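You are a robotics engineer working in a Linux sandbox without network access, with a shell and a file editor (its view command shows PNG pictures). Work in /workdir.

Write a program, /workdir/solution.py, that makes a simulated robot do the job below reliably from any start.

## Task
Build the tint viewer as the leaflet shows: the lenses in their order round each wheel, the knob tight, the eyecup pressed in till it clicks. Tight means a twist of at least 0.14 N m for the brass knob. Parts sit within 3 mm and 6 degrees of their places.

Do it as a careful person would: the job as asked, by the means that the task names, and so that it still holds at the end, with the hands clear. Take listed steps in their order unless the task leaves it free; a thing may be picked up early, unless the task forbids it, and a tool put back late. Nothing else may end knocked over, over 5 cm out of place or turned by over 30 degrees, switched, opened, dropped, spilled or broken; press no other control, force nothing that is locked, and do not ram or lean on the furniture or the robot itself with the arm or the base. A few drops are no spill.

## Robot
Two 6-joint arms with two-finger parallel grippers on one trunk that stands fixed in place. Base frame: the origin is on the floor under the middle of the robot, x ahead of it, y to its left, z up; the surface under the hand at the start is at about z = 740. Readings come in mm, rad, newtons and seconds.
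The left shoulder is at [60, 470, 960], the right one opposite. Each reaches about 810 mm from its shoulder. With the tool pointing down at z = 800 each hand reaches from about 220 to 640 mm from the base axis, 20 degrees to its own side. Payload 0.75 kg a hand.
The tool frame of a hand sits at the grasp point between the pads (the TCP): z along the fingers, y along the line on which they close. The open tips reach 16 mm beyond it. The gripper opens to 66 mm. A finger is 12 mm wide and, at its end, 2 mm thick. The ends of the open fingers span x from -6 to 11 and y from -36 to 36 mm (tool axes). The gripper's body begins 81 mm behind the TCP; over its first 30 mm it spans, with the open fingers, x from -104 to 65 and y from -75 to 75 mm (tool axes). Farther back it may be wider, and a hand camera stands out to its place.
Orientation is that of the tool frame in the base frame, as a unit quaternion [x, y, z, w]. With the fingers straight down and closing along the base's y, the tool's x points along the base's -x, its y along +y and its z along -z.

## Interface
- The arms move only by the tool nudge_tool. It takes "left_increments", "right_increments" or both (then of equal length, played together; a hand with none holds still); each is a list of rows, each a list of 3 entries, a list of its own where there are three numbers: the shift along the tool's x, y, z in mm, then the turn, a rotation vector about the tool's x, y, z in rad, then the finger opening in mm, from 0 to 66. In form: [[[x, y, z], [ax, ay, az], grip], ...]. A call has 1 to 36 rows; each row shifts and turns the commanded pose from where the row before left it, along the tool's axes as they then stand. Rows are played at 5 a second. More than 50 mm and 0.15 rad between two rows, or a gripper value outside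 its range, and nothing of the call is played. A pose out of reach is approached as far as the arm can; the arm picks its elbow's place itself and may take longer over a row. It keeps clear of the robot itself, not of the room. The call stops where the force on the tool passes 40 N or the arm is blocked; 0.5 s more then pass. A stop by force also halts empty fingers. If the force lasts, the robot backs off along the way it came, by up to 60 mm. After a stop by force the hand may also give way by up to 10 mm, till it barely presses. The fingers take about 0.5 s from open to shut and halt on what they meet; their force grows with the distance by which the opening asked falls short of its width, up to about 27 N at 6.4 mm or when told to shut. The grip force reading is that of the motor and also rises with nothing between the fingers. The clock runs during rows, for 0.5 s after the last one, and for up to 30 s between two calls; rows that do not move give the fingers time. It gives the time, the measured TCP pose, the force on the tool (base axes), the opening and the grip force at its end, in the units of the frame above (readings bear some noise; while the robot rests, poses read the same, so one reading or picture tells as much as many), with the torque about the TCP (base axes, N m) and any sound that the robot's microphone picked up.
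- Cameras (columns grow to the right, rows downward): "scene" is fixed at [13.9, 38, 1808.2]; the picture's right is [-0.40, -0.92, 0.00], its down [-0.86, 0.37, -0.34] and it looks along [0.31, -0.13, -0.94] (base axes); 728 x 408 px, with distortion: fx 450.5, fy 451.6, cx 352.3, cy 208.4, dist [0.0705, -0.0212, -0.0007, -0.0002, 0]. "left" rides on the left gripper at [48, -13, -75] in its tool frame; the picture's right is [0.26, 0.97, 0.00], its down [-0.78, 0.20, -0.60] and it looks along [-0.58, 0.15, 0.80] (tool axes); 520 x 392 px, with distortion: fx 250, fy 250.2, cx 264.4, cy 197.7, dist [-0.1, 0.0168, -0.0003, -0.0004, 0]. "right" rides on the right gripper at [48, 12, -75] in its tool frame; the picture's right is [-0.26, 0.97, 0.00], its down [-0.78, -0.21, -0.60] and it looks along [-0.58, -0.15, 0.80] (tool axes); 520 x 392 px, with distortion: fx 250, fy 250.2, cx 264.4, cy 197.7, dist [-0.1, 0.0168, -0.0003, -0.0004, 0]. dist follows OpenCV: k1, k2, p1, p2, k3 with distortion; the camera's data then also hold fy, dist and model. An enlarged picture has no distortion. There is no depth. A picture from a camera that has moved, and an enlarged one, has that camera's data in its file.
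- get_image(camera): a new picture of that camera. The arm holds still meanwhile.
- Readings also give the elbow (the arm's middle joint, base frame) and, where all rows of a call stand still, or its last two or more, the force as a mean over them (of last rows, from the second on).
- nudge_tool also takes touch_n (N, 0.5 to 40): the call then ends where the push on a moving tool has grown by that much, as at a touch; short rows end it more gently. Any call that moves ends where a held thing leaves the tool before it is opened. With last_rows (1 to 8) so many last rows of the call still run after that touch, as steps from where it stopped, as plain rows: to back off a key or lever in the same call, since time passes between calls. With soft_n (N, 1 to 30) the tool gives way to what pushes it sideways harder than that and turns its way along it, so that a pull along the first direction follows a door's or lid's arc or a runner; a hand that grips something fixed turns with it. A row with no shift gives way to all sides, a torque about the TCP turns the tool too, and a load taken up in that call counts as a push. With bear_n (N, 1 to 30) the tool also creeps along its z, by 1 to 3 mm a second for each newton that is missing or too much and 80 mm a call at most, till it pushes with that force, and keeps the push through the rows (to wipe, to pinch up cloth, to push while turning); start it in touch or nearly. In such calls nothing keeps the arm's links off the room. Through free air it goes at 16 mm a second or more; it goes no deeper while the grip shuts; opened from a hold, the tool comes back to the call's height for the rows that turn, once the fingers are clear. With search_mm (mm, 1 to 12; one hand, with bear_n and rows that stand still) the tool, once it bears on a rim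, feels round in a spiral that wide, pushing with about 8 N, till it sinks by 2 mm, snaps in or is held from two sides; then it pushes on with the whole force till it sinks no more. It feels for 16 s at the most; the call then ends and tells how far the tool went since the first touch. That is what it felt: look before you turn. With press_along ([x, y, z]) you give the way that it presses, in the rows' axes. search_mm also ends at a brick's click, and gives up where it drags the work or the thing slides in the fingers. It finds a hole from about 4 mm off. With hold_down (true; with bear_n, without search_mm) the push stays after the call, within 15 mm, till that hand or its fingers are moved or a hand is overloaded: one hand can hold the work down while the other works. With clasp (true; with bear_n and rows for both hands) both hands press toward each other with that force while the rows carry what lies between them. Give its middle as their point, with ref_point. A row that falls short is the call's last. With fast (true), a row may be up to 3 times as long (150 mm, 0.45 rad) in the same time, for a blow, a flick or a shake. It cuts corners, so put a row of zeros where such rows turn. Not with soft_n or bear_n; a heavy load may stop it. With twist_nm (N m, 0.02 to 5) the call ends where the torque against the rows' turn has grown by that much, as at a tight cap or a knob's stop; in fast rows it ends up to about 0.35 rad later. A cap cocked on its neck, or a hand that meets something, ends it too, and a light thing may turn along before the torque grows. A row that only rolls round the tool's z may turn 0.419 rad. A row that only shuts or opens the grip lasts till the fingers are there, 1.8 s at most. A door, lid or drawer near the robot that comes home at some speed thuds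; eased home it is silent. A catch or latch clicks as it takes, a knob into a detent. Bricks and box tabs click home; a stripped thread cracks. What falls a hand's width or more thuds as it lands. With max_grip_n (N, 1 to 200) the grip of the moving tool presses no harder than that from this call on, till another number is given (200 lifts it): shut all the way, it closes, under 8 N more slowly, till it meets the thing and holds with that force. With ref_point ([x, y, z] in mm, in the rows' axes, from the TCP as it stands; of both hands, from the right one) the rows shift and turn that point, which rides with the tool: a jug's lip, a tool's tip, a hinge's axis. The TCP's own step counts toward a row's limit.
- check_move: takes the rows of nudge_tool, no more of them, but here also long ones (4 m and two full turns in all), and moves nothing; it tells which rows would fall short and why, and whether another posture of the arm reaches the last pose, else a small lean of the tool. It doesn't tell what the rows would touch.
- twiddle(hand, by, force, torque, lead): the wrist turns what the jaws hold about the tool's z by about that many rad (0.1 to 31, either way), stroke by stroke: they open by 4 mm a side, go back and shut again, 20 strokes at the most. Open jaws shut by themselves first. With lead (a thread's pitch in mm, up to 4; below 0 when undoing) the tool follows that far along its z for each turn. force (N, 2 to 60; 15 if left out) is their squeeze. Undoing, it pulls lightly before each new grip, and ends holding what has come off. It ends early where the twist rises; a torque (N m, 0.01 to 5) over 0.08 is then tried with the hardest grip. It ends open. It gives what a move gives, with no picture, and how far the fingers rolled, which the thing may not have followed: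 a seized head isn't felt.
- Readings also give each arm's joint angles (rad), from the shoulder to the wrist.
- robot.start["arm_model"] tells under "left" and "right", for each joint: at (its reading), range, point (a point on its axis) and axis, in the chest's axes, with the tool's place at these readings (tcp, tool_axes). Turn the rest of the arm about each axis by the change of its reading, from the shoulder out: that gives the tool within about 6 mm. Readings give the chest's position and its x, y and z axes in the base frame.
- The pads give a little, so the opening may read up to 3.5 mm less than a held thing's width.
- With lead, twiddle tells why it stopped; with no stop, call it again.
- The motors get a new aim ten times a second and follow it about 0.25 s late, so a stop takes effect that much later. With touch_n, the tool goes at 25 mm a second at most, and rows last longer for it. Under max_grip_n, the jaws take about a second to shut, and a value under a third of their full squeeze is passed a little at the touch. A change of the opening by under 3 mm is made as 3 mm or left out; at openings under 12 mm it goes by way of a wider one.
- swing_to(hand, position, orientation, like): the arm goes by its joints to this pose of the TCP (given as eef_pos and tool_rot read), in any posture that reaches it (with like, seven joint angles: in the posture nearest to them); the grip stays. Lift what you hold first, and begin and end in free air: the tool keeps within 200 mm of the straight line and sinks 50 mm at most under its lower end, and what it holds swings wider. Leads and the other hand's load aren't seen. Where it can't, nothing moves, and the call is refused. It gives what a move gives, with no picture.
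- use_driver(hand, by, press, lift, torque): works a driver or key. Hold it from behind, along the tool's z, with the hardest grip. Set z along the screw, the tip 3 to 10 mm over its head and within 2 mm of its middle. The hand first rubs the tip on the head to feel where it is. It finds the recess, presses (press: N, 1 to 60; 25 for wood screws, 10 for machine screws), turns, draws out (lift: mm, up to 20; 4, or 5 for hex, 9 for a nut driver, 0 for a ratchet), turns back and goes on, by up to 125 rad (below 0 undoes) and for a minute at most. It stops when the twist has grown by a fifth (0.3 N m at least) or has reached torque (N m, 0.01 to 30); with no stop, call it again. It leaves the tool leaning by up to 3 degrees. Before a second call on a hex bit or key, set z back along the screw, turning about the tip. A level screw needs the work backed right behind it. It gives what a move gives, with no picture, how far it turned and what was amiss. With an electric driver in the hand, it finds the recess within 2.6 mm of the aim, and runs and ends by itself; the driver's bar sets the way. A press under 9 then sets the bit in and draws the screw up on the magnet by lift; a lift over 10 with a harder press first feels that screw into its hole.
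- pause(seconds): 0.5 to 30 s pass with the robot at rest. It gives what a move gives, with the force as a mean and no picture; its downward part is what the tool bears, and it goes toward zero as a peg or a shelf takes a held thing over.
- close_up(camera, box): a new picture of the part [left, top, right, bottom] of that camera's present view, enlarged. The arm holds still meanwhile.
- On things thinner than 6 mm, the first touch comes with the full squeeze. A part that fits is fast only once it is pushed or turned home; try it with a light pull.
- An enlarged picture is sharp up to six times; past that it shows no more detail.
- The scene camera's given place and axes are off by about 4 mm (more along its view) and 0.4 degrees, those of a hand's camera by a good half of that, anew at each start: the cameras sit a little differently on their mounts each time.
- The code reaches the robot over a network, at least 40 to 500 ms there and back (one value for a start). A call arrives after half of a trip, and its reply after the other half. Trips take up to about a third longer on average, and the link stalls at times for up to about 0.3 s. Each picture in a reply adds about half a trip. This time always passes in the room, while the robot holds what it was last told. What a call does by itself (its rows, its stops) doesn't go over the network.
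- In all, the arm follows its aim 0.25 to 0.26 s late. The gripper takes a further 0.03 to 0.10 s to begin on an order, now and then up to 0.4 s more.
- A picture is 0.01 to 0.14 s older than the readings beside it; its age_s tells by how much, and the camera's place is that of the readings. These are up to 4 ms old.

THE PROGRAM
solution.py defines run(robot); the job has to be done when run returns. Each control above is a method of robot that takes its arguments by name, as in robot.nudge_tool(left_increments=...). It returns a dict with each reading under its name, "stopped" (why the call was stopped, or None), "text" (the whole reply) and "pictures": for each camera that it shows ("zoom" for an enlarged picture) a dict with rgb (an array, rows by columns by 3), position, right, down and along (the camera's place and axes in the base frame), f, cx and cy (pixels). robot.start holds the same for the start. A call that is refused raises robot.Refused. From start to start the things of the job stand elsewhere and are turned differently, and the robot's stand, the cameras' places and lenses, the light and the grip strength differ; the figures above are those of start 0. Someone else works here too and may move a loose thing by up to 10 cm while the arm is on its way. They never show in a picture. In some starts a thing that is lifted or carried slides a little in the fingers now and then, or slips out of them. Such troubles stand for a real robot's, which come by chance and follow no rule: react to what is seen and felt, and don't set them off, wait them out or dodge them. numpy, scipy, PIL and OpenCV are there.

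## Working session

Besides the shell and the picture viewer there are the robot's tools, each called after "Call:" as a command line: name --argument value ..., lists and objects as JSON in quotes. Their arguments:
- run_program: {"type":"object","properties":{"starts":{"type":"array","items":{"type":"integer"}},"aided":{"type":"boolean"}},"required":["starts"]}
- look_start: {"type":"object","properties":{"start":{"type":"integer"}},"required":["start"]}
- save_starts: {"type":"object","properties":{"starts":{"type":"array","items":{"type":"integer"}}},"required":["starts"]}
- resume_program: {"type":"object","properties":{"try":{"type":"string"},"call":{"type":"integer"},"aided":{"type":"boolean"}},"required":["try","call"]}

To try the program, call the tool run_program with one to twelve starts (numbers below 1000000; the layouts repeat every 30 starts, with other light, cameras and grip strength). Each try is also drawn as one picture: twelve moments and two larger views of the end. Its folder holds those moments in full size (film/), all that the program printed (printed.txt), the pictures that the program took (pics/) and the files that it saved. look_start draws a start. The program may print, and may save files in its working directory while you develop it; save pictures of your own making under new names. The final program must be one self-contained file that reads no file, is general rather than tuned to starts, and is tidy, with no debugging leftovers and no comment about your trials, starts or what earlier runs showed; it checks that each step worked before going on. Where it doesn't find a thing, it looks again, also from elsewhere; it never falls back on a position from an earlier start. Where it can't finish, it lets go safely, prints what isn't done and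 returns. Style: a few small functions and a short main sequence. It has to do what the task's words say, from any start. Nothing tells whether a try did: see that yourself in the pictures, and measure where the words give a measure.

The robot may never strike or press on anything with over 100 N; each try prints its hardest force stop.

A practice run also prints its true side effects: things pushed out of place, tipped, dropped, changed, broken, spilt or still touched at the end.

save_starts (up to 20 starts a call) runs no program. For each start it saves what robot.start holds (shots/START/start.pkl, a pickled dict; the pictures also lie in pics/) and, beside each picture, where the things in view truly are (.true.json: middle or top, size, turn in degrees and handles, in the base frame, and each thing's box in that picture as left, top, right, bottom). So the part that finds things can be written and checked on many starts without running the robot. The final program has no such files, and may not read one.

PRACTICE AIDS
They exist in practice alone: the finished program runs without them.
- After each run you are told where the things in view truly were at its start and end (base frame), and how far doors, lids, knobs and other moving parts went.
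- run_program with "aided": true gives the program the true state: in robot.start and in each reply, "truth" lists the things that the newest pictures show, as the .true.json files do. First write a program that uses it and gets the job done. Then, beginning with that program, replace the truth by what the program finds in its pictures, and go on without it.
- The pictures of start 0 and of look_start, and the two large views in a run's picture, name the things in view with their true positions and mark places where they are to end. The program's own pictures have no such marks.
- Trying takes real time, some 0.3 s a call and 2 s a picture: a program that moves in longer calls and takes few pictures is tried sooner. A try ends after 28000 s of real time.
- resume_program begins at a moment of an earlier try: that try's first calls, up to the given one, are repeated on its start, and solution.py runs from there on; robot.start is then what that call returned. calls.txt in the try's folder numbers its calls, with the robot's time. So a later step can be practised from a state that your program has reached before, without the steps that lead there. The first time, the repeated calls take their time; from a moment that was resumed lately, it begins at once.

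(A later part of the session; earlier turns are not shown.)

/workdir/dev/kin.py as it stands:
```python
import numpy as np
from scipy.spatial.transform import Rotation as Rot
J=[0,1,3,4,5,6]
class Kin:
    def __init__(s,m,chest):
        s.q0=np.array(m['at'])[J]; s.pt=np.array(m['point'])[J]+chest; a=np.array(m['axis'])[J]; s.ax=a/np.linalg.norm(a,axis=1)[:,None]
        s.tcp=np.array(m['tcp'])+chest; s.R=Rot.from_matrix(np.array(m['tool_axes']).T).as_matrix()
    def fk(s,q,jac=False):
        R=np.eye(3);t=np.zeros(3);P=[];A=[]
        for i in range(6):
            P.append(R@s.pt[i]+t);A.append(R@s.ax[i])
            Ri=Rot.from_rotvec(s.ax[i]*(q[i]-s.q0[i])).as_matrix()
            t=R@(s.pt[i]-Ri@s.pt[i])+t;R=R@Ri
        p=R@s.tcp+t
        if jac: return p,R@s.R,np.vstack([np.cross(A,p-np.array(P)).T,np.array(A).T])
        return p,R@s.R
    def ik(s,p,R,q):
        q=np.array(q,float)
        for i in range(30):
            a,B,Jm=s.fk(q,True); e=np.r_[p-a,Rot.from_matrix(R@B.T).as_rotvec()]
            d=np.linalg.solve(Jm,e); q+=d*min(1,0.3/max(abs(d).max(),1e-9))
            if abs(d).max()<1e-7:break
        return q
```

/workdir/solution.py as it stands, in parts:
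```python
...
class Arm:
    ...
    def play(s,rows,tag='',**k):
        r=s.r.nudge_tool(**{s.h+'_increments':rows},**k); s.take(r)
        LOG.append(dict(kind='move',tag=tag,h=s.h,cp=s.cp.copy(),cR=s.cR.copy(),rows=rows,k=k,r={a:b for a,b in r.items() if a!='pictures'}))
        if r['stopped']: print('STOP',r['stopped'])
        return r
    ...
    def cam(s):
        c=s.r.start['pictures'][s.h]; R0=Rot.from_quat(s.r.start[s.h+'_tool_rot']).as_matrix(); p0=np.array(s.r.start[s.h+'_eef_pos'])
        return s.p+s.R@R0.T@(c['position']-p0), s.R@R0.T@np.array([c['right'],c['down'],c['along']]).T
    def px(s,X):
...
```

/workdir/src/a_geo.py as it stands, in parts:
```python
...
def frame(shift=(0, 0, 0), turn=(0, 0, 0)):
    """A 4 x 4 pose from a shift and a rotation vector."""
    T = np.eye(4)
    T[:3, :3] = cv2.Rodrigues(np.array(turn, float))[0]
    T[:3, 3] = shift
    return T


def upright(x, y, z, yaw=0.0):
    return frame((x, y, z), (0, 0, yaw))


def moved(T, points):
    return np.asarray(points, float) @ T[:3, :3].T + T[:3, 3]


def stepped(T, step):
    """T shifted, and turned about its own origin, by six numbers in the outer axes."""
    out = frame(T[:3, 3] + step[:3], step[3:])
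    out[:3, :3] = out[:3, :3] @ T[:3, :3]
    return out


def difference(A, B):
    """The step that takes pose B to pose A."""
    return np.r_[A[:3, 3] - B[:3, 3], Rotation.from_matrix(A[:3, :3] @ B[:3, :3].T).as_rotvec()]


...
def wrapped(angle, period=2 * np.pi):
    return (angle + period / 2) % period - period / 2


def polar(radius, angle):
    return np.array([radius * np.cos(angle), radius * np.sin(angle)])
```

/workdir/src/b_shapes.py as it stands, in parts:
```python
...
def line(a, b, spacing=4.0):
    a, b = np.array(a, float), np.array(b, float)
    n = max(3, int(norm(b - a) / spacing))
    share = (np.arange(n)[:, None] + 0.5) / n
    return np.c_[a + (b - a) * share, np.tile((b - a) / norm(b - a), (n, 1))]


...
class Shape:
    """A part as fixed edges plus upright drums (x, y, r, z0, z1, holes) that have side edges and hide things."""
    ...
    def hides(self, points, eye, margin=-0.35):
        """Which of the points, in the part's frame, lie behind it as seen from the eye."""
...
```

View /workdir/v/a.png

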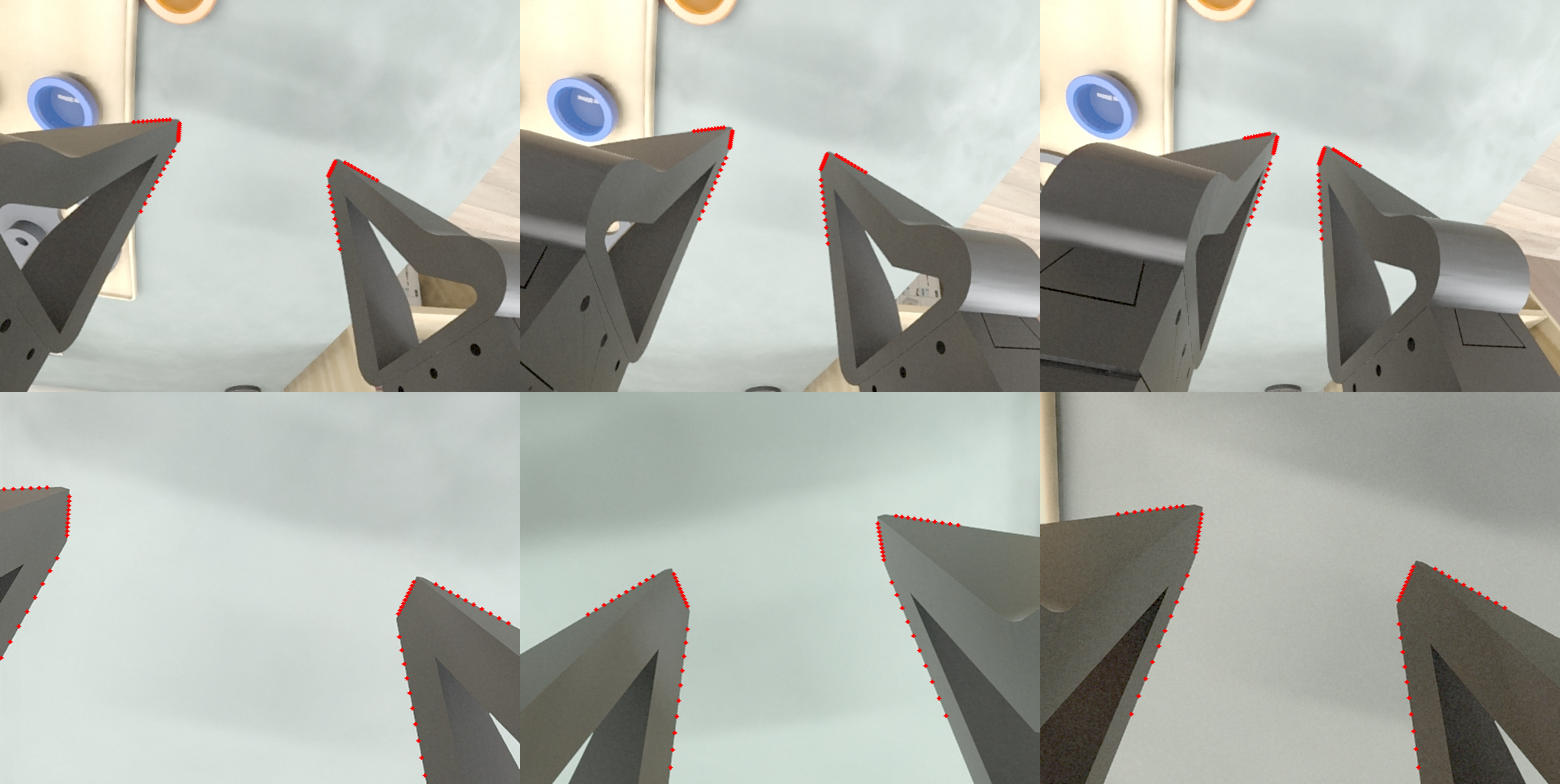

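```bash
cd /workdir && python3 dev/calib2.py /tmp/005_start9.cal /tmp/005_start1.cal 2>&1 | grep -E "\+base|Error|No such" | cut -c1-260
```

```text
art9.cal left +base 58 rms [0.21 0.28 0.22 0.39 0.42 0.24] off [ 28.  -0.   6. -93.  24. 120.] cam [ 4.   3.9 -4.3  2.2  4.8  0.9] [ 0. -4. 12. 16. 22. -0.] [ 5. -5. -3.  7. -9. -2.]
art9.cal right +base 58 rms [0.19 0.15 0.18 0.68 0.37 0.19] off [ 20. -15.   0. -64.   6.  10.] cam [-0.2  2.9 -5.9  0.3 -3.8 -3.1] [ 0. -3.  5. 55. 34.  0.] [ 0.  2. -6. -4.  7.  1.]
art1.cal left +base 58 rms [0.21 0.22 0.19 0.45 0.35 0.28] off [-16.  -5.   0.  55. -26. -19.] cam [ 0.   3.5 -3.1 -4.9  5.8  3.7] [ 0.  3.  0. 59. 41. -0.] [-5.  4. -3. -3.  7.  1.]
art1.cal right +base 58 rms [0.2  0.21 0.2  0.3  0.44 0.19] off [  36.    8.    2. -107.    2.  -21.] cam [ 0.6  2.3 -2.4 -0.8  1.   0.3] [ 0.  2. 17. 50. 55.  0.] [-1.  2. -5. -1. -5.  2.]
```

```bash
cd /workdir
cat > src/c_view.py <<'E'


# ---------------------------------------------------------------- pictures

FREE = np.array([30, 30, 30, 0.3, 0.3, 0.3])        # how far a fit may stray from its guess: shifts, then turns
LEVEL = np.array([30, 30, 1.5, 0.006, 0.006, 0.3])


def camera_pose(picture):
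    T = frame(picture["position"])
    T[:3, :3] = Rotation.from_matrix(np.c_[picture["right"], picture["down"], picture["along"]]).as_matrix()
    return T


def sample(image, pixels):
    """The image at sub-pixel places; zero outside it."""
    flat = pixels.reshape(-1, 2).astype(np.float32)
    padded = np.vstack([flat, np.zeros((-len(flat) % 512, 2), np.float32)]).reshape(-1, 512, 2)
    values = cv2.remap(image, padded, None, cv2.INTER_LINEAR).reshape(len(padded) * 512, -1)
    return values[:len(flat)].reshape(*pixels.shape[:-1], -1)


class View:
    """An undistorted picture, the true pose of its camera, and a mask of what the fingers leave clear."""

    def __init__(self, picture, pose, blockers=()):
        self.rgb, self.pose, self.eye = picture["rgb"], pose, pose[:3, 3]
        self.focus, self.centre = picture["f"], np.array([picture["cx"], picture["cy"]])
        self.image = cv2.GaussianBlur(16 * np.sqrt(self.rgb.astype(np.float32) + 4), (0, 0), 0.7)
        self.clear = np.pad(np.ones(np.subtract(self.rgb.shape[:2], 6), np.float32), 3)
        for corners in blockers:
            cv2.fillConvexPoly(self.clear, cv2.convexHull(self.pixels(corners).clip(-9999, 9999).astype(np.int32)), 0)

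    def pixels(self, points):
        local = (points - self.eye) @ self.pose[:3, :3]
        return local[..., :2] / np.maximum(local[..., 2:], 1) * self.focus + self.centre

    def scale(self, point):
        """Pixels per mm at a point."""
        return self.focus / max((point - self.eye) @ self.pose[:3, 2], 50)

    def shows(self, points):
        return sample(self.clear, self.pixels(points))[..., 0] > 0.9

    def edges(self, shape, T, others=()):
        """Points and tangents of the edges that neither the part itself nor other (shape, pose) pairs hide."""
        eye = moved(inv(T), self.eye)
        edges = shape.edges(eye)
        edges = edges[~shape.hides(edges[:, :3], eye)]
        points, tangents = moved(T, edges[:, :3]), edges[:, 3:] @ T[:3, :3].T
        keep = np.ones(len(points), bool)
        for other, pose in others:
            keep &= ~other.hides(moved(inv(pose), points), moved(inv(pose), self.eye), 1.0)
        return points[keep], tangents[keep]

    def normals(self, points, tangents):
        pixels = self.pixels(points)
        along = self.pixels(points + 0.1 * tangents) - pixels
        return pixels, along[..., ::-1] * (-1, 1) / (norm(along, axis=-1, keepdims=True) + 1e-9)

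    def offsets(self, pixels, normals, reach):
        """How far along its normal each pixel is from a strong edge nearby, and whether there is one."""
        steps = np.arange(-reach - 1, reach + 1.01, 0.5)
        across = pixels[:, None] + normals[:, None] * steps[:, None]
        profile = sum(sample(self.image, across + s * normals[:, None, ::-1] * (-1, 1)) for s in (-1.5, 0, 1.5)) / 3
        slope = norm(profile[:, 2:] - profile[:, :-2], axis=2)
        before, here, after, steps = slope[:, :-2], slope[:, 1:-1], slope[:, 2:], steps[2:-2]
        merit = np.sqrt(here) * np.exp(-0.5 * (steps / reach) ** 2) * ((here >= before) & (here >= after))
        best = (np.arange(len(pixels)), merit.argmax(1))
        a, b, c = before[best], here[best], after[best]
        fine = np.clip(0.5 * (a - c) / np.minimum(a - 2 * b + c, -1e-6), -1, 1)
        return steps[best[1]] + 0.5 * fine, (merit[best] > 0) & (b > 2.0)

    def fit(self, shape, guess, slack=LEVEL, others=(), reach=(6, 4, 3, 2, 2)):
        """The pose that lays the part's edges on the picture's, and the share of its visible edges that agree."""
        T, agreed = guess, 0.0
        for r in reach:
            points, tangents = self.edges(shape, T, others)
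            shown = self.shows(points)
            if shown.sum() < 20:
                return guess, 0.0
            points, tangents = points[shown], tangents[shown]
            pixels, normals = self.normals(points, tangents)
            offsets, found = self.offsets(pixels, normals, r)
            rates = np.array([((self.pixels(moved(stepped(T, 1e-4 * s) @ inv(T), points)) - pixels) * normals).sum(1)
                              for s in np.eye(6)]).T / 1e-4
            prior, step = np.diag(1.5 / slack ** 2), np.zeros(6)
            for k in range(6):
                weight = found / (1 + ((offsets - rates @ step) / max(0.4, r / (2 + k))) ** 2)
                step = np.linalg.solve(rates.T @ (rates * weight[:, None]) + prior,
                                       rates.T @ (weight * offsets) + prior @ difference(guess, T))
            T = stepped(T, step)
            close = abs(offsets - rates @ step) < max(0.5, 0.15 * self.scale(T[:3, 3]))
            agreed = (found & close).sum() / max(len(points), 0.3 * len(shown))
        return T, agreed

    def directions(self, blur):
        """Per pixel the doubled angle of the edge there, as a vector whose length saturates with contrast."""
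        smooth = cv2.GaussianBlur(self.image, (0, 0), 0.6 * blur)
        gx, gy = (cv2.Sobel(smooth, -1, *order) * blur / 8 for order in ((1, 0), (0, 1)))
        xx, yy, xy = ((a * b).sum(2) for a, b in ((gx, gx), (gy, gy), (gx, gy)))
        return np.dstack([xx - yy, 2 * xy]) * (self.clear / (xx + yy + 25))[..., None]

    def search(self, shape, guess, radius, yaws=(0.0,), others=(), spacing=None, count=3):
        """The best poses, best first, of a part that is shifted level from the guess by up to the radius."""
        spacing = spacing or max(radius / 25, 1.5 / self.scale(guess[:3, 3]))
        field = self.directions(max(1.0, 0.7 * spacing * self.scale(guess[:3, 3])))
        steps = np.arange(-np.ceil(radius / spacing), np.ceil(radius / spacing) + 1) * spacing
        shifts, peaks = np.stack(np.meshgrid(steps, steps, 0.0), -1).reshape(len(steps), -1, 3), []
        for yaw in yaws:
            T = stepped(guess, np.r_[0, 0, 0, 0, 0, yaw])
            points, tangents = self.edges(shape, T, others)
            if len(points):
                every = slice(None, None, len(points) // 90 + 1)
                pixels, n = self.normals(points[every] + shifts[:, :, None], tangents[every])
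                seen = sample(field, pixels)
                score = (seen[..., 0] * (n[..., 0] ** 2 - n[..., 1] ** 2) + seen[..., 1] * 2 * n.prod(-1)).mean(-1)
                top = score >= cv2.dilate(score, np.ones((5, 5)))
                peaks += [(s, frame(shift) @ T) for s, shift in zip(score[top], shifts[top]) if s > 0.05]
        return [T for _, T in sorted(peaks, key=lambda peak: -peak[0])[:count]]

    def locate(self, shape, guess, radius, yaws=(0.0,), slack=LEVEL, others=()):
        fits = [self.fit(shape, T, slack, others) for T in self.search(shape, guess, radius, yaws, others)]
        return max(fits, key=lambda fit: fit[1], default=(guess, 0.0))
E
cat >> src/b_shapes.py <<'E'
TIP = np.array([3.2, 0.0, 16.0])       # the middle of the fingers' ends in the tool frame


def finger_edges(gap):
    ends = [((8.1, 0, 16), (-1.7, 0, 16)), ((-2.4, 0.2, 14), (-14.5, 3.46, -20)), ((8.5, 2.85, 14), (12.4, 11.04, -5))]
    return Shape([line(*((np.array(pair) + (0, gap / 2, 0)) * (1, s, 1)), 1.2) for pair in ends for s in (-1, 1)], [])


def finger_bodies(gap):
    """The corners of convex bodies that enclose the fingers."""
    blade = [(9, -0.7, 17), (-2.5, -0.7, 17), (9, 3, 17), (19, 24, -30), (19, 3, -30), (-30, 5, -55), (-30, 30, -55)]
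    root = [(x, y, z) for x, z in ((14, -31), (24, -35), (30, -43), (31, -55), (-30, -55), (20, -64)) for y in (3, 60)]
    return [(np.array(body) + (0, gap / 2, 0)) * (1, s, 1) for body in (blade, root) for s in (-1, 1)]
E
cat > src/d_arm.py <<'E'


# ---------------------------------------------------------------- arms

JOINTS = [0, 1, 3, 4, 5, 6]            # the readings hold a seventh joint that never moves
DOWN = frame(turn=(0, np.pi, 0))
BAND = np.array([2.5, 11, 4, 1.5, 2, 1.5]) * 1e-3     # how far friction holds each joint behind its aim
# Expected size of an arm's errors: joint zeros, sag under weight, the shoulder's mount, the gripper's mount.
ERRORS = np.r_[0.03, 0.015, 0.02, 0.08, 0.03, 0.08, 1e-6, 0.01, 0.015, 0.05, 0.04, 1e-6,
               4, 4, 4, 0.007, 0.007, 0.007, 0.5, 0.5, 2, 0.004, 0.004, 0.004]


class Unfinished(Exception):
    """A step could not be done."""


def hand_pose(tip, facing, lean=0.0):
    """The tool with its fingers' ends at a point, its camera looking along `facing`, leaning that way too."""
    return upright(*tip, facing) @ frame(turn=(0, -lean, 0)) @ DOWN @ frame(-TIP)


class Arm:
    """One arm: its calibrated kinematics, moves that make up for friction, its gripper and its camera."""

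    def __init__(self, robot, side):
        self.robot, self.side = robot, side
        model = robot.start["arm_model"][side]
        chest = np.array(robot.start["chest position"])
        self.rest, self.limits = np.array(model["at"])[JOINTS], np.array(model["range"])[JOINTS]
        self.points, axes = np.array(model["point"])[JOINTS] + chest, np.array(model["axis"])[JOINTS]
        self.axes, self.shoulder = axes / norm(axes, axis=1, keepdims=True), self.points[1]
        self.twists = np.zeros((6, 4, 4))
        self.twists[:, :3, :3] = np.cross(np.eye(3), self.axes[:, None])
        self.twists[:, :3, 3] = np.cross(self.points, self.axes)
        self.home = frame(model["tcp"] + chest)
        self.home[:3, :3] = Rotation.from_matrix(np.transpose(model["tool_axes"])).as_matrix()
        picture = robot.start["pictures"][side]
        self.optics, self.camera = picture, inv(self.home) @ camera_pose(picture)
        self.errors, self.opening, self.held = np.zeros(len(ERRORS)), 66.0, None
        self.read(robot.start, afresh=True)

    def read(self, reply, afresh=False):
        self.q = np.array(reply[self.side + "_joint angles"])[JOINTS]
        self.gap, self.force = reply[self.side + "_finger_gap"], np.array(reply[self.side + "_ft_force"])
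        if afresh or reply["stopped"]:
            self.aim, self.way = self.q.copy(), np.zeros(6)

    def links(self, q):
        angle = (q - self.rest)[..., None, None]
        turns = np.eye(4) + np.sin(angle) * self.twists + (1 - np.cos(angle)) * (self.twists @ self.twists)
        return np.stack(list(itertools.accumulate(np.moveaxis(turns, -3, 0), np.matmul)), -3)

    def nominal(self, q):
        """The tool's pose as the robot reckons it."""
        return self.links(q)[..., 5, :, :] @ self.home

    def pose(self, q=None, errors=None):
        """The tool's true pose."""
        q, e = self.q if q is None else q, self.errors if errors is None else errors
        links = self.links(q)
        weight = (links[..., 5, :, :] @ self.home @ (0, 0, -130, 1))[..., None, :3]
        axes, points = ((links[..., :3, :3] @ v[..., None])[..., 0] for v in (self.axes, self.points))
        lever = np.cross(axes, weight - points - links[..., :3, 3])[..., 2] / 500
        mount = frame(self.shoulder + e[12:15], e[15:18]) @ frame(-self.shoulder)
        return mount @ self.nominal(q + e[:6] + e[6:12] * lever) @ frame(e[18:21], e[21:])

    def bearing(self, point):
        return np.arctan2(*(point[:2] - self.shoulder[:2])[::-1])

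    def stretch(self, T):
        """How far the wrist is from the shoulder; the arm is straight at 606."""
        return norm(moved(T, (0, 0, -200)) - self.shoulder)

    def joints(self, T):
        """The readings at which the tool truly has this pose, or None."""
        waist = -self.bearing(moved(T, (0, 0, -200)))
        q = np.array([waist, 0.2, 1.3, 0, 1.4, wrapped(np.arctan2(-T[0, 1], T[1, 1]) + waist)])
        for _ in range(25):
            poses = self.pose(q + 1e-5 * np.eye(7, 6, -1))
            rates = np.array([difference(P, poses[0]) for P in poses[1:]]).T / 1e-5
            step = np.linalg.solve(rates, difference(T, poses[0]))
            q = q + step * min(1, 0.4 / (abs(step).max() + 1e-12))
            q[2] = max(q[2], 0.25)
            if abs(step).max() < 1e-5:
                return q if np.all((q > self.limits[:, 0] + 0.04) & (q < self.limits[:, 1] - 0.04)) else None
        return None

    def rows(self, aim, pace):
        """Rows that take the command to these joint angles and end gently."""
        path = self.nominal(np.linspace(self.aim, aim, 9))
        length = sum(max(norm(d[:3]), 300 * norm(d[3:])) for d in map(difference, path[1:], path[:-1]))
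        n = int(np.ceil(1.2 * length / pace))
        shares = np.r_[np.arange(n), n - 0.3, n] / n if n > 1 else np.array([0.0, 1.0])
        path = self.nominal(self.aim + shares[:, None] * (aim - self.aim))
        self.aim = aim
        steps = [difference(inv(a) @ b, np.eye(4)) for a, b in zip(path, path[1:])]
        return [[s[:3].tolist(), s[3:].tolist(), self.opening] for s in steps]

    def play(self, rows, **options):
        """Plays the rows; true unless the robot stopped them."""
        for k in range(0, len(rows), 36):
            reply = self.robot.nudge_tool(**{self.side + "_increments": rows[k:k + 36]}, **options)
            self.read(reply)
            if reply["stopped"]:
                return False
        return True

    def still(self, count=1):
        return [[[0, 0, 0], [0, 0, 0], self.opening]] * count

    def towards(self, goals, pace=40, trust=1.0):
        """One call through the joint goals; a joint that turns back is first carried across its friction band."""
        rows, q = [], self.q
        for goal in goals:
            way = np.where(abs(goal - q) > 0.0012, np.sign(goal - q), self.way)
            cross = trust * BAND * (way - self.way)
            rows += self.rows(self.aim + (goal - q) + cross, pace)
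            q, self.way = goal, way
        return self.play(rows)

    def need(self, T):
        q = self.joints(T)
        if q is None:
            raise Unfinished(f"the {self.side} arm cannot reach {T[:3, 3].round()}")
        return q

    def settle(self, T, within=0.8, tries=8):
        """Corrects by the readings until the tool rests at T."""
        goal = self.need(T)
        for _ in range(tries):
            miss = difference(T, self.pose())
            if norm(miss * (1, 1, 0.6, 60, 60, 30)) < within:
                return True
            if not self.towards([goal], trust=0.7):
                break
        return False
E
cat > dev/build.py <<'E'
import sys,glob
src=''.join(open(f).read() for f in sorted(glob.glob('/workdir/src/*.py')))
extra=''.join('\n\n'+open(f).read() for f in sys.argv[1:])
compile(src+extra,'solution.py','exec')
open('/workdir/solution.py','w').write(src+extra)
print(len(src.splitlines()),'lines')
E
cat > dev/hook.py <<'E'
# ---- development logging
import pickle, time, traceback, sys
np.set_printoptions(suppress=True, precision=2, linewidth=200)
LOG=[]
class Spy:
    def __init__(s,r): s.r=r; s.start=r.start; s.Refused=r.Refused; s.n=0; s.t=0; s.last=r.start
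    def __getattr__(s,k):
        f=getattr(s.r,k)
        def g(**a):
            r=f(**a); s.n+=1; s.t=r.get('t',s.t)
            if 't' in r: s.last=r
            if r.get('truth'): s.truth=r['truth']
            if r.get('stopped'): print('  STOP',s.n,k,r['stopped'])
            LOG.append(dict(kind='call',n=s.n,name=k,args={x:(len(y) if 'incre' in x else y) for x,y in a.items()},r={x:y for x,y in r.items() if x!='pictures'}))
            return r
        return g
_vi=View.__init__
def _vinit(s,picture,pose,blockers=()):
    _vi(s,picture,pose,blockers); s.rec=dict(kind='view',n=SPY.n,pic=picture,pose=pose,blockers=blockers,fits=[],tag=''); LOG.append(s.rec)
View.__init__=_vinit
_vf=View.fit
def _vfit(s,shape,guess,*a,**k):
    T,q=_vf(s,shape,guess,*a,**k); name=[n for n,v in globals().items() if v is shape]
    others=k.get('others',a[1] if len(a)>1 else ())
    P,_=s.edges(shape,T,others); P=P[s.shows(P)] if len(P) else P
    s.rec['fits'].append(dict(name=name[0] if name else '?',guess=guess,T=T,q=q,px=s.pixels(P).astype(np.float32))); return T,q
View.fit=_vfit
_print=print
def print(*a,**k): _print(f'[{SPY.n} {SPY.t:.0f}s]',*a,**k)
_run=globals().get('run')
def run(robot):
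    global SPY
    SPY=Spy(robot); SPY.truth=robot.start.get('truth'); LOG.append(dict(kind='start',start=dict(robot.start))); t0=time.time()
    try: (globals().get('test') or _run)(SPY)
    except Exception: _print(traceback.format_exc())
    finally:
        pickle.dump(LOG,open('log.pkl','wb')); print('real %.0f s, cpu %.0f s'%(time.time()-t0,time.process_time()))
E
cat > /tmp/test1.py <<'E'
def test(robot):
    L,R=Arm(robot,'left'),Arm(robot,'right')
    R.towards([R.need(hand_pose((300,-420,980),0))])
    rng=np.random.default_rng(0)
    _t=L.towards
    def rec(goals,*a,**k):
        q0,a0=L.q.copy(),L.aim.copy(); ok=_t(goals,*a,**k); LOG.append(dict(kind='tw',q0=q0,a0=a0,goal=goals[-1],q=L.q.copy(),aim=L.aim.copy(),tag=TAG[0])); return ok
    L.towards=rec;TAG=['']
    for k in range(10):
        d=rng.uniform(280,570);b=rng.uniform(-1.0,-0.2);P=np.r_[L.shoulder[:2]+polar(d,b),960];f=b+rng.uniform(-1,1)
        T=hand_pose(P,f);TAG[0]='far';L.towards([L.need(T)]);e0=difference(L.pose(),T);n=robot.n;TAG[0]='settle';ok=L.settle(T)
        s=f'd {d:.0f} first {e0[:3].round(1)} settle {robot.n-n} {ok} down:';TAG[0]='down'
        for j in range(1,9):
            T1=frame((0,0,-10*j))@T;L.towards([L.need(T1)]);s+=' '+str(difference(L.pose(),T1)[:3].round(1).tolist())
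        print(s)
E
python3 dev/build.py dev/hook.py /tmp/test1.py
```

```text
406 lines
```

Call:
run_program --starts '[9]'

```text
start 9: the program ran to its end; ended at 136 s after 133 calls; force stops 0; side effects: none; picture: runs/009_start9/film.png
truly, at the start (base frame, mm): tint viewer base middle [388.0, 70.0, 787.0], turned -93.0 degrees; white spacer middle [289.0, 234.0, 755.0], turned -90.0 degrees; white spacer middle [359.0, 234.0, 755.0], turned -90.0 degrees; white spacer middle [289.0, -94.0, 755.0], turned -90.0 degrees; lens wheel middle [483.0, 380.0, 754.0], turned -90.0 degrees; red tint lens middle [357.0, -224.0, 752.0], turned -90.0 degrees; orange tint lens middle [274.0, 494.0, 747.0], turned 168.0 degrees; yellow tint lens middle [287.0, -156.0, 752.0], turned -90.0 degrees; green tint lens middle [357.0, 296.0, 752.0], turned -90.0 degrees; brown tint lens middle [284.0, 388.0, 752.0], turned -156.0 degrees; grey tint lens middle [357.0, -292.0, 752.0], turned -90.0 degrees; lens wheel middle [483.0, -240.0, 754.0], turned -90.0 degrees; blue tint lens middle [357.0, 432.0, 752.0], turned -90.0 degrees; teal tint lens middle [287.0, -292.0, 752.0], turned -90.0 degrees; cream tint lens middle [357.0, 364.0, 752.0], turned -90.0 degrees; pink tint lens middle [357.0, -156.0, 752.0], turned -90.0 degrees
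truly, at the end (base frame, mm): tint viewer base middle [388.0, 70.0, 787.0], turned -93.0 degrees; white spacer middle [289.0, 234.0, 755.0], turned -90.0 degrees; white spacer middle [359.0, 234.0, 755.0], turned -90.0 degrees; white spacer middle [289.0, -94.0, 755.0], turned -90.0 degrees; lens wheel middle [483.0, 380.0, 754.0], turned -90.0 degrees; red tint lens middle [357.0, -224.0, 752.0], turned -90.0 degrees; orange tint lens middle [274.0, 494.0, 747.0], turned 168.0 degrees; yellow tint lens middle [287.0, -156.0, 752.0], turned -90.0 degrees; green tint lens middle [357.0, 296.0, 752.0], turned -90.0 degrees; brown tint lens middle [284.0, 388.0, 752.0], turned -156.0 degrees; grey tint lens middle [357.0, -292.0, 752.0], turned -90.0 degrees; lens wheel middle [483.0, -240.0, 754.0], turned -90.0 degrees; blue tint lens middle [357.0, 432.0, 752.0], turned -90.0 degrees; teal tint lens middle [287.0, -292.0, 752.0], turned -90.0 degrees; cream tint lens middle [357.0, 364.0, 752.0], turned -90.0 degrees; pink tint lens middle [357.0, -156.0, 752.0], turned -90.0 degrees
[11 15s] d 465 first [-0.   0.9 -3.2] settle 1 True down: [0.3, -1.9, -1.3] [2.1, -0.3, -0.5] [-1.7, 0.7, 0.1] [-0.7, 0.5, 0.2] [0.4, 0.8, 1.2] [0.3, 0.6, -0.5] [0.6, -0.2, -0.5] [0.3, 0.0, 1.2]
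[28 34s] d 285 first [-1.3 -1.8  1.7] settle 8 False down: [1.5, 0.3, -0.9] [-0.8, 1.1, -1.6] [-1.2, 0.2, 1.2] [-1.2, -0.7, -0.2] [0.8, -1.0, -1.1] [0.2, 0.1, -0.3] [0.6, -0.6, 1.4] [0.5, 0.9, 0.9]
[45 50s] d 456 first [-2.8 -2.2 -4.3] settle 8 False down: [-1.6, 1.8, -0.2] [0.1, 1.0, 1.3] [0.8, -0.6, 2.0] [0.1, -0.0, 0.0] [-0.3, -0.5, 0.2] [0.4, -0.8, 0.3] [-0.0, -0.6, -3.5] [1.0, 0.9, 1.2]
[60 64s] d 551 first [ 0.2  0.5 -2.2] settle 6 True down: [-0.0, -0.5, -5.2] [0.5, 2.4, 0.3] [0.6, 0.0, 2.6] [-1.6, -1.3, -1.4] [-1.3, -1.8, 0.2] [0.4, -0.7, 4.9] [0.3, 1.0, 0.8] [-0.4, 0.2, -0.2]
[77 80s] d 529 first [  2.9  -0.9 -10.2] settle 8 False down: [-0.2, -0.3, 2.0] [0.3, -0.0, 0.0] [1.4, 0.5, 0.7] [-0.9, -0.0, 1.1] [-1.3, -0.2, 4.4] [0.5, 0.7, -0.3] [0.8, 0.3, -1.2] [-0.5, -0.6, -0.7]
[90 94s] d 331 first [ 0.4 -1.6  5. ] settle 4 True down: [-2.0, 0.1, -0.4] [-0.3, -1.2, -0.5] [1.0, 0.7, 0.0] [0.1, 0.0, -0.1] [1.0, -0.8, 0.1] [-0.7, -0.3, -0.2] [0.1, -0.1, 0.1] [-1.0, -0.5, 0.2]
[104 108s] d 367 first [-0.7  1.5 -2.5] settle 5 True down: [1.0, -1.0, 1.6] [-0.3, 1.3, -0.4] [-0.4, -0.5, -0.5] [-0.1, -0.8, 0.7] [-0.8, 0.0, -0.0] [-0.1, 0.4, -0.5] [0.4, -1.2, -0.5] [-0.5, 0.5, -0.0]
[120 124s] d 316 first [ 1.  -2.1  1.9] settle 7 True down: [1.1, 0.8, 1.1] [1.0, 0.1, 1.5] [-0.3, 0.1, -1.0] [0.3, -0.3, -0.9] [-0.7, 0.2, 1.3] [0.5, -0.8, -0.2] [-0.2, 1.4, -0.0] [0.8, 0.6, 0.1]
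[133 136s] d 458 first [-2.4 -1.3 -3.3] settle 4 True down: [-0.0, 0.1, 0.1] [-0.2, 0.3, 2.0] [-0.4, -0.6, -1.5] [0.4, -0.1, 0.4] [-0.4, -0.0, 0.8] [0.9, 0.1, -0.6] [0.1, 0.3, -1.2] [1.6, 1.4, 0.4]
Traceback (most recent call last):
  File "solution.py", line 442, in run
    try: (globals().get('test') or _run)(SPY)
         ~~~~~~~~~~~~~~~~~~~~~~~~~~~~~~~^^^^^
  File "solution.py", line 458, in test
    T=hand_pose(P,f);TAG[0]='far';L.towards([L.need(T)]);e0=difference(L.pose(),T);n=robot.n;TAG[0]='settle';ok=L.settle(T)
                                             ~~~~~~^^^
  File "solution.py", line 394, in need
    raise Unfinished(f"the {self.side} arm cannot reach {T[:3, 3].round()}")
<run_path>.Unfinished: the left arm cannot reach [571. 223. 976.]

[133 136s] real 60 s, cpu 1 s
```

```bash
cd /workdir && python3 - <<'E'
import pickle,numpy as np
np.set_printoptions(suppress=True,precision=1,linewidth=200,formatter={'float':lambda x:'%6.1f'%x})
L=[e for e in pickle.load(open('runs/009_start9/log.pkl','rb')) if e['kind']=='tw']
for e in L[10:44]+L[59:76]:
    print(e['tag'][:3],'daim',((e['aim']-e['a0'])*1e3).clip(-999,999),'dq',((e['q']-e['q0'])*1e3).clip(-999,999),'lag',(e['aim']-e['q'])*1e3)
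E
```

```text
far daim [-447.9 -668.9  588.9    0.5   69.2  999.0] dq [-445.0 -656.0  592.0    7.0   63.0  999.0] lag [  -5.0   -5.1    3.5    4.8    1.3    3.6]
set daim [  -2.9   24.5   -8.7   -8.6    2.2    8.2] dq [ -11.0    5.0    1.0    0.0    3.0    7.0] lag [   3.1   14.4   -6.2   -3.7    0.6    4.8]
set daim [  11.6    4.1   -4.1   -6.5   -0.8    1.2] dq [  13.0    5.0   -1.0   -9.0    0.0    5.0] lag [   1.7   13.5   -9.2   -1.2   -0.2    1.0]
set daim [  -8.4   -0.9   -3.1    4.6   -0.8   -5.9] dq [  -7.0    2.0   -2.0    4.0    0.0  -10.0] lag [   0.2   10.6  -10.3   -0.6   -1.0    5.2]
set daim [   5.6  -18.3   -1.1   -3.6   -0.8    8.3] dq [   0.0   -4.0   -2.0   -2.0   -2.0    9.0] lag [   5.8   -3.7   -9.4   -2.2    0.2    4.5]
set daim [   2.1    1.1    0.9    0.5    1.2   -4.9] dq [   7.0   -1.0    0.0   -3.0    0.0    1.0] lag [   0.9   -1.7   -8.5    1.3    1.4   -1.4]
set daim [  -8.4   17.5    0.9    5.6    1.2   -3.8] dq [  -4.0   10.0   -2.0    5.0   -1.0   -7.0] lag [  -3.5    5.8   -5.5    1.9    3.6    1.8]
set daim [  -0.9  -23.3    8.5   -3.6    2.2    5.3] dq [  -3.0   -9.0    0.0    0.0    3.0    2.0] lag [  -1.4   -8.5    3.0   -1.7    2.9    5.1]
set daim [   5.6    1.1    2.9   -1.5   -0.8    1.2] dq [   0.0    0.0    0.0    0.0    0.0    0.0] lag [   4.2   -7.4    5.9   -3.2    2.1    6.3]
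dow daim [   2.1   34.0   27.1   -1.5  -39.8    1.2] dq [   1.0   21.0   21.0   -4.0  -33.0    4.0] lag [   5.3    5.6   12.0   -0.6   -4.8    3.5]
dow daim [   1.1    3.1   29.3    5.5  -38.2   -5.8] dq [   0.0    4.0   34.0    0.0  -40.0   -6.0] lag [   6.3    4.7    7.3    4.9   -2.9    3.7]
dow daim [   1.1   12.5   17.5    2.5  -33.8    6.1] dq [   2.0    5.0   21.0    2.0  -33.0    0.0] lag [   5.4   12.2    3.8    5.4   -3.7    9.9]
dow daim [  -0.9   22.2   17.7    0.5  -36.7    3.1] dq [   0.0   19.0   22.0    5.0  -39.0    4.0] lag [   4.5   15.4   -0.5    1.0   -1.4    9.0]
dow daim [  -0.9   19.1   16.0   -7.5  -33.9   -0.9] dq [   0.0   23.0   16.0   -2.0  -40.0    2.0] lag [   3.6   11.6   -0.5   -4.5    4.7    6.1]
dow daim [  -0.9   13.4   19.2   -2.4  -30.3   -5.9] dq [   0.0   19.0   14.0   -5.0  -23.0   -2.0] lag [   2.7    5.9    4.6   -1.9   -2.6    2.1]
dow daim [  -0.9   12.9   23.3    5.6  -44.0   -1.0] dq [   2.0   12.0   19.0    0.0  -40.0    0.0] lag [  -0.2    6.8    9.0    3.6   -6.6    1.2]
dow daim [  -7.9   20.7   21.5    2.6  -41.0   -1.0] dq [  -9.0   18.0   21.0    7.0  -40.0   -5.0] lag [   0.9    9.6    9.4   -0.8   -7.6    5.2]
far daim [  85.8  436.8 -889.5   -8.0  451.2 -726.1] dq [  89.0  438.0 -869.0   -8.0  440.0 -716.0] lag [  -2.3    8.3  -11.1   -0.8    3.6   -4.9]
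set daim [ -11.7  -16.6  -12.5    5.1    7.2  -10.1] dq [ -10.0    2.0  -19.0    1.0   10.0  -10.0] lag [  -4.0  -10.3   -4.5    3.3    0.8   -5.1]
set daim [   5.3   -3.2   12.1    2.0   -5.6   -0.1] dq [  -2.0    0.0    0.0    0.0    0.0   -6.0] lag [   3.4  -13.6    7.6    5.3   -4.9    0.8]
set daim [   3.8   -3.2    6.5    2.0   -2.8    8.0] dq [   5.0    0.0    1.0    2.0    0.0    6.0] lag [   2.2  -16.8   13.1    5.3   -7.7    2.7]
set daim [  -1.2   -3.2    5.5   -0.0   -2.8   -0.1] dq [   0.0    0.0    6.0    0.0    0.0    0.0] lag [   1.0  -20.0   12.6    5.3  -10.6    2.6]
set daim [  -1.2   -3.2   -0.5   -0.0   -2.8   -0.1] dq [   0.0    0.0    1.0    2.0   -3.0    0.0] lag [  -0.1  -23.3   11.2    3.3  -10.4    2.4]
set daim [  -1.2   -3.2   -7.1   -4.1    0.2   -0.1] dq [   0.0    0.0   -1.0    0.0   -2.0    0.0] lag [  -1.3  -26.5    5.1   -0.8   -8.2    2.3]
set daim [  -1.2   -3.2   -0.5   -2.0    5.0   -0.1] dq [   0.0   -4.0    0.0    0.0    0.0    0.0] lag [  -2.5  -25.8    4.6   -2.8   -3.3    2.2]
set daim [  -1.2    0.8   -0.5   -2.0    2.2   -0.1] dq [   0.0   -2.0    0.0   -5.0    2.0    0.0] lag [  -3.6  -23.0    4.2    0.2   -3.1    2.0]
dow daim [  -1.2   30.4   32.5    6.0  -34.5   -0.1] dq [  -2.0    2.0   35.0    0.0  -33.0    3.0] lag [  -2.8    5.4    1.6    6.2   -4.6   -1.1]
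dow daim [   0.8   13.1   13.0    3.0  -27.7   -6.1] dq [   0.0   11.0   12.0    0.0  -25.0    0.0] lag [  -2.0    7.5    2.7    9.2   -7.3   -7.3]
dow daim [   0.8    9.8   23.2    3.0  -32.5   -3.2] dq [   0.0    5.0   24.0    6.0  -38.0  -10.0] lag [  -1.1   12.3    1.8    6.2   -1.8   -0.4]
dow daim [   0.8   13.4   20.0   -6.0  -24.0    9.8] dq [   0.0   14.0   19.0   -1.0  -23.0    5.0] lag [  -0.3   11.7    2.9    1.2   -2.8    4.4]
dow daim [   0.8    8.9   20.6   -2.0  -30.0    1.8] dq [   2.0   10.0   18.0   -2.0  -26.0    3.0] lag [  -1.4   10.5    5.5    1.2   -6.8    3.3]
dow daim [  -1.2    9.3   20.9   -0.0  -32.7   -1.2] dq [   0.0   14.0   12.0    0.0  -24.0    2.0] lag [  -2.6    5.8   14.3    1.1  -15.5    0.1]
dow daim [  -1.2    6.5   26.0   -0.0  -37.0   -6.2] dq [   0.0   11.0   31.0    0.0  -47.0    0.0] lag [  -3.8    1.3    9.3    1.1   -5.5   -6.1]
dow daim [  -1.2    7.6   10.8   -0.0  -18.0   -3.2] dq [  -3.0    5.0   11.0   -2.0  -20.0  -14.0] lag [  -1.9    3.9    9.1    3.1   -3.5    4.8]
far daim [ 617.5 -145.6  -51.5    3.3  169.5  999.0] dq [ 616.0 -103.0  -46.0   -2.0  157.0  999.0] lag [  -0.6  -37.9    5.6    8.2    3.2    6.0]
set daim [   1.5  -20.6    8.1    5.3    8.5    8.8] dq [  -2.0  -19.0    0.0    3.0   12.0    7.0] lag [   2.9  -39.5   13.7   10.5   -0.4    7.9]
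set daim [   3.5   -1.6    2.5    2.3   -6.3    1.8] dq [   7.0   -9.0   11.0    0.0   -5.0    7.0] lag [  -0.7  -32.1    5.2   12.7   -1.7    2.7]
set daim [  -7.0   22.8  -14.1    2.3    4.3   -7.3] dq [  -2.0    0.0    1.0    2.0   -2.0   -4.0] lag [  -5.7   -9.3  -10.0   13.0    4.6   -0.5]
set daim [  -1.5    7.4   -9.5    0.3    3.5   -1.2] dq [  -2.0   -2.0   -7.0    0.0    0.0   -1.0] lag [  -5.2    0.1  -12.5   13.3    8.1   -0.7]
set daim [   0.5    9.4   -2.5    0.3    3.5   -0.2] dq [  -1.0   14.0  -15.0    2.0   14.0   -2.0] lag [  -3.8   -4.4    0.0   11.6   -2.4    1.2]
set daim [   5.0  -20.0   18.1   -3.8  -13.3    3.9] dq [   1.0    2.0   21.0   -2.0  -19.0    2.0] lag [   0.2  -26.4   -2.9    9.7    3.3    3.1]
set daim [   0.5   -6.6  -14.1    0.3   11.3   -0.2] dq [   0.0   -2.0  -13.0   -2.0   14.0    1.0] lag [   0.6  -31.0   -4.0   12.0    0.5    1.9]
set daim [   0.5   -4.6   10.1    4.4   -8.3   -1.2] dq [   2.0    0.0   -3.0    0.0    0.0    0.0] lag [  -0.9  -35.6    9.0   16.4   -7.8    0.8]
dow daim [  -6.5   -6.6   44.3    2.3  -40.4   -1.2] dq [  -2.0   -5.0   35.0    5.0  -32.0   -1.0] lag [  -5.4  -37.1   18.4   13.7  -16.2    0.6]
dow daim [   0.5   -1.7   43.0   -5.7  -41.9   -0.2] dq [  -1.0   -4.0   47.0    0.0  -47.0    1.0] lag [  -4.0  -34.9   14.3    7.9  -11.0   -0.6]
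dow daim [   6.5   25.7   26.8   -2.7  -27.1   -1.2] dq [   0.0    0.0   31.0   -6.0  -33.0   -1.0] lag [   2.5   -9.1   10.1   11.2   -5.2   -0.8]
dow daim [   1.5    6.6   24.1    6.3  -25.3   -0.2] dq [   3.0    0.0   32.0    3.0  -31.0    3.0] lag [   0.9   -2.6    2.2   14.5    0.6   -4.0]
dow daim [  -6.5   10.8   18.1    0.3  -24.5   -6.2] dq [   0.0    7.0   10.0    2.0  -12.0   -3.0] lag [  -5.6    1.2   10.3   12.8  -11.9   -7.2]
dow daim [  -1.5    9.2   32.0   -4.7  -41.8   -0.2] dq [  -3.0    7.0   37.0   -2.0  -46.0   -2.0] lag [  -4.2    3.4    5.3   10.0   -7.8   -5.4]
dow daim [   6.5    8.8   17.0    0.3  -24.3    4.8] dq [   0.0   11.0   17.0    0.0  -26.0    0.0] lag [   2.3    1.2    5.2   10.3   -6.1   -0.6]
dow daim [   1.5    5.4   20.1    0.3  -26.1    1.8] dq [   3.0    9.0   16.0    0.0  -23.0    5.0] lag [   0.8   -2.4    9.3   10.6   -9.2   -3.9]
```

```bash
cd /workdir && cat > /tmp/test1.py <<'E'
def test(robot):
    L,R=Arm(robot,'left'),Arm(robot,'right')
    R.towards([R.need(hand_pose((300,-420,980),0))])
    np.set_printoptions(formatter={'float':lambda x:'%5.1f'%x})
    T=hand_pose((430,130,900),-0.6);L.towards([L.need(T)]);a0=L.aim.copy()
    def to(aims,still=0):
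        rows=[]
        for a in aims: rows+=L.rows(a,1e9) or L.still()
        L.play(rows+L.still(still)); return (L.aim-L.q)*1e3
    def stat(name,E):
        E=np.array(E);P=np.array([L.nominal(a0-e*1e-3)[:3,3] for e in E]);print(name,'mean',E.mean(0),'sd',E.std(0),'xyz sd',P.std(0))
    d=np.array([15,40,30,15,15,15])*1e-3
    stat('tiny',[to([a0+(k%2)*1e-4]) for k in range(8)])
    for name,n in(('step1',1),('ramp4',4),('ramp12',12)):
        for s in(1,-1):
            stat(f'{name} {s}',[to([a0+s*d]*2+list(np.linspace(a0+s*d,a0,n+1)[1:])) for k in range(6)])
    for name,seq in(('dither1',[1,-.8,.6,-.45,.3,-.2,.1,0]),('dither2',[1,1,-.7,-.7,.5,.5,-.35,-.35,.2,.2,-.1,-.1,0])):
        stat(name,[to([a0+(-1)**k*s*d*.7 for s in seq]) for k in range(8)])
    E=[]
    for k in range(8):
        to([a0+d]*2+[a0]);E.append([(L.aim-L.q)*1e3,to([],2)])
    print(np.array(E).reshape(8,12))
E
python3 dev/build.py dev/hook.py /tmp/test1.py
```

```text
406 lines
```

Call:
run_program --starts '[9]'

```text
start 9: the program ran to its end; ended at 153 s after 78 calls; force stops 0; side effects: none; picture: runs/010_start9/film.png
truly, at the start (base frame, mm): tint viewer base middle [388.0, 70.0, 787.0], turned -93.0 degrees; white spacer middle [289.0, 234.0, 755.0], turned -90.0 degrees; white spacer middle [359.0, 234.0, 755.0], turned -90.0 degrees; white spacer middle [289.0, -94.0, 755.0], turned -90.0 degrees; lens wheel middle [483.0, 380.0, 754.0], turned -90.0 degrees; red tint lens middle [357.0, -224.0, 752.0], turned -90.0 degrees; orange tint lens middle [274.0, 494.0, 747.0], turned 168.0 degrees; yellow tint lens middle [287.0, -156.0, 752.0], turned -90.0 degrees; green tint lens middle [357.0, 296.0, 752.0], turned -90.0 degrees; brown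 tint lens middle [284.0, 388.0, 752.0], turned -156.0 degrees; grey tint lens middle [357.0, -292.0, 752.0], turned -90.0 degrees; lens wheel middle [483.0, -240.0, 754.0], turned -90.0 degrees; blue tint lens middle [357.0, 432.0, 752.0], turned -90.0 degrees; teal tint lens middle [287.0, -292.0, 752.0], turned -90.0 degrees; cream tint lens middle [357.0, 364.0, 752.0], turned -90.0 degrees; pink tint lens middle [357.0, -156.0, 752.0], turned -90.0 degrees
truly, at the end (base frame, mm): tint viewer base middle [388.0, 70.0, 787.0], turned -93.0 degrees; white spacer middle [289.0, 234.0, 755.0], turned -90.0 degrees; white spacer middle [359.0, 234.0, 755.0], turned -90.0 degrees; white spacer middle [289.0, -94.0, 755.0], turned -90.0 degrees; lens wheel middle [483.0, 380.0, 754.0], turned -90.0 degrees; red tint lens middle [357.0, -224.0, 752.0], turned -90.0 degrees; orange tint lens middle [274.0, 494.0, 747.0], turned 168.0 degrees; yellow tint lens middle [287.0, -156.0, 752.0], turned -90.0 degrees; green tint lens middle [357.0, 296.0, 752.0], turned -90.0 degrees; brown tint lens middle [284.0, 388.0, 752.0], turned -156.0 degrees; grey tint lens middle [357.0, -292.0, 752.0], turned -90.0 degrees; lens wheel middle [483.0, -240.0, 754.0], turned -90.0 degrees; blue tint lens middle [357.0, 432.0, 752.0], turned -90.0 degrees; teal tint lens middle [287.0, -292.0, 752.0], turned -90.0 degrees; cream tint lens middle [357.0, 364.0, 752.0], turned -90.0 degrees; pink tint lens middle [357.0, -156.0, 752.0], turned -90.0 degrees
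[10 13s] tiny mean [  1.1  -4.9   9.7   5.1 -11.1  -4.7] sd [  0.0   1.7   2.4   0.0   2.2   0.0] xyz sd [  0.5   0.5   0.5]
[16 20s] step1 1 mean [ -2.8 -26.7   2.5   5.5 -14.1  -1.9] sd [  1.7   4.7   9.4   1.8   6.0   1.7] xyz sd [  0.7   1.2   0.5]
[22 28s] step1 -1 mean [  5.7  -2.2  15.0   9.4  -2.7   6.1] sd [  3.0   7.3  12.2   1.5   6.5   3.1] xyz sd [  2.1   0.9   1.1]
[28 39s] ramp4 1 mean [ -3.1 -28.3   0.5   4.9  -8.4  -4.1] sd [  1.7   2.4   3.6   2.5   3.7   1.9] xyz sd [  0.6   0.3   1.4]
[34 50s] ramp4 -1 mean [  1.2   3.2  11.2  10.0  -5.4  -0.3] sd [  0.9   1.9   2.8   1.0   1.7   3.0] xyz sd [  0.8   0.5   1.1]
[40 71s] ramp12 1 mean [ -2.6 -28.0  -1.2   5.0  -8.6  -1.1] sd [  0.9   1.8   3.6   1.6   2.5   2.2] xyz sd [  0.6   0.5   0.9]
[46 91s] ramp12 -1 mean [  1.9   5.2   5.2  10.0  -3.9   3.1] sd [  1.2   1.8   3.1   1.7   1.9   2.5] xyz sd [  0.5   1.2   0.7]
[54 109s] dither1 mean [ -1.4  -8.7   0.9   9.3  -4.1   4.2] sd [  1.9   1.0   6.3   1.0   4.2   2.6] xyz sd [  1.1   0.8   1.8]
[62 135s] dither2 mean [  1.0 -10.5   3.8   9.5  -8.1   6.1] sd [  1.5   6.1   6.6   1.3   3.7   2.0] xyz sd [  1.1   1.0   2.4]
[78 153s] [[ -3.9 -25.0  -0.8   7.0  -8.7   4.2  -1.9 -25.0   3.2   9.0 -10.7   4.2]
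 [  3.1 -13.0 -26.8   5.0   1.3   9.2   3.1 -13.0 -26.8   5.0   1.3   9.2]
 [  1.1 -18.0 -12.8   5.0  -6.7   7.2   1.1 -18.0 -10.8   9.0  -6.7   7.2]
 [ -4.9 -32.0   6.2   9.0 -10.7   2.2  -4.9 -32.0   6.2   9.0 -10.7   2.2]
 [  0.1 -36.0   6.2   9.0 -10.7   7.2   1.1 -32.0   8.2   9.0 -10.7   7.2]
 [ -6.9 -25.0  -0.8   7.0 -12.7  -2.8  -6.9 -25.0  -0.8   7.0 -10.7  -0.8]
 [ -1.9 -25.0  -3.8   7.0  -8.7   4.2  -1.9 -23.0  -3.8  10.0  -8.7   4.2]
 [ -6.9 -27.0  -8.8   9.0  -1.7  -0.8  -6.9 -27.0  -8.8  10.0   0.3  -0.8]]
[78 153s] real 66 s, cpu 1 s
```

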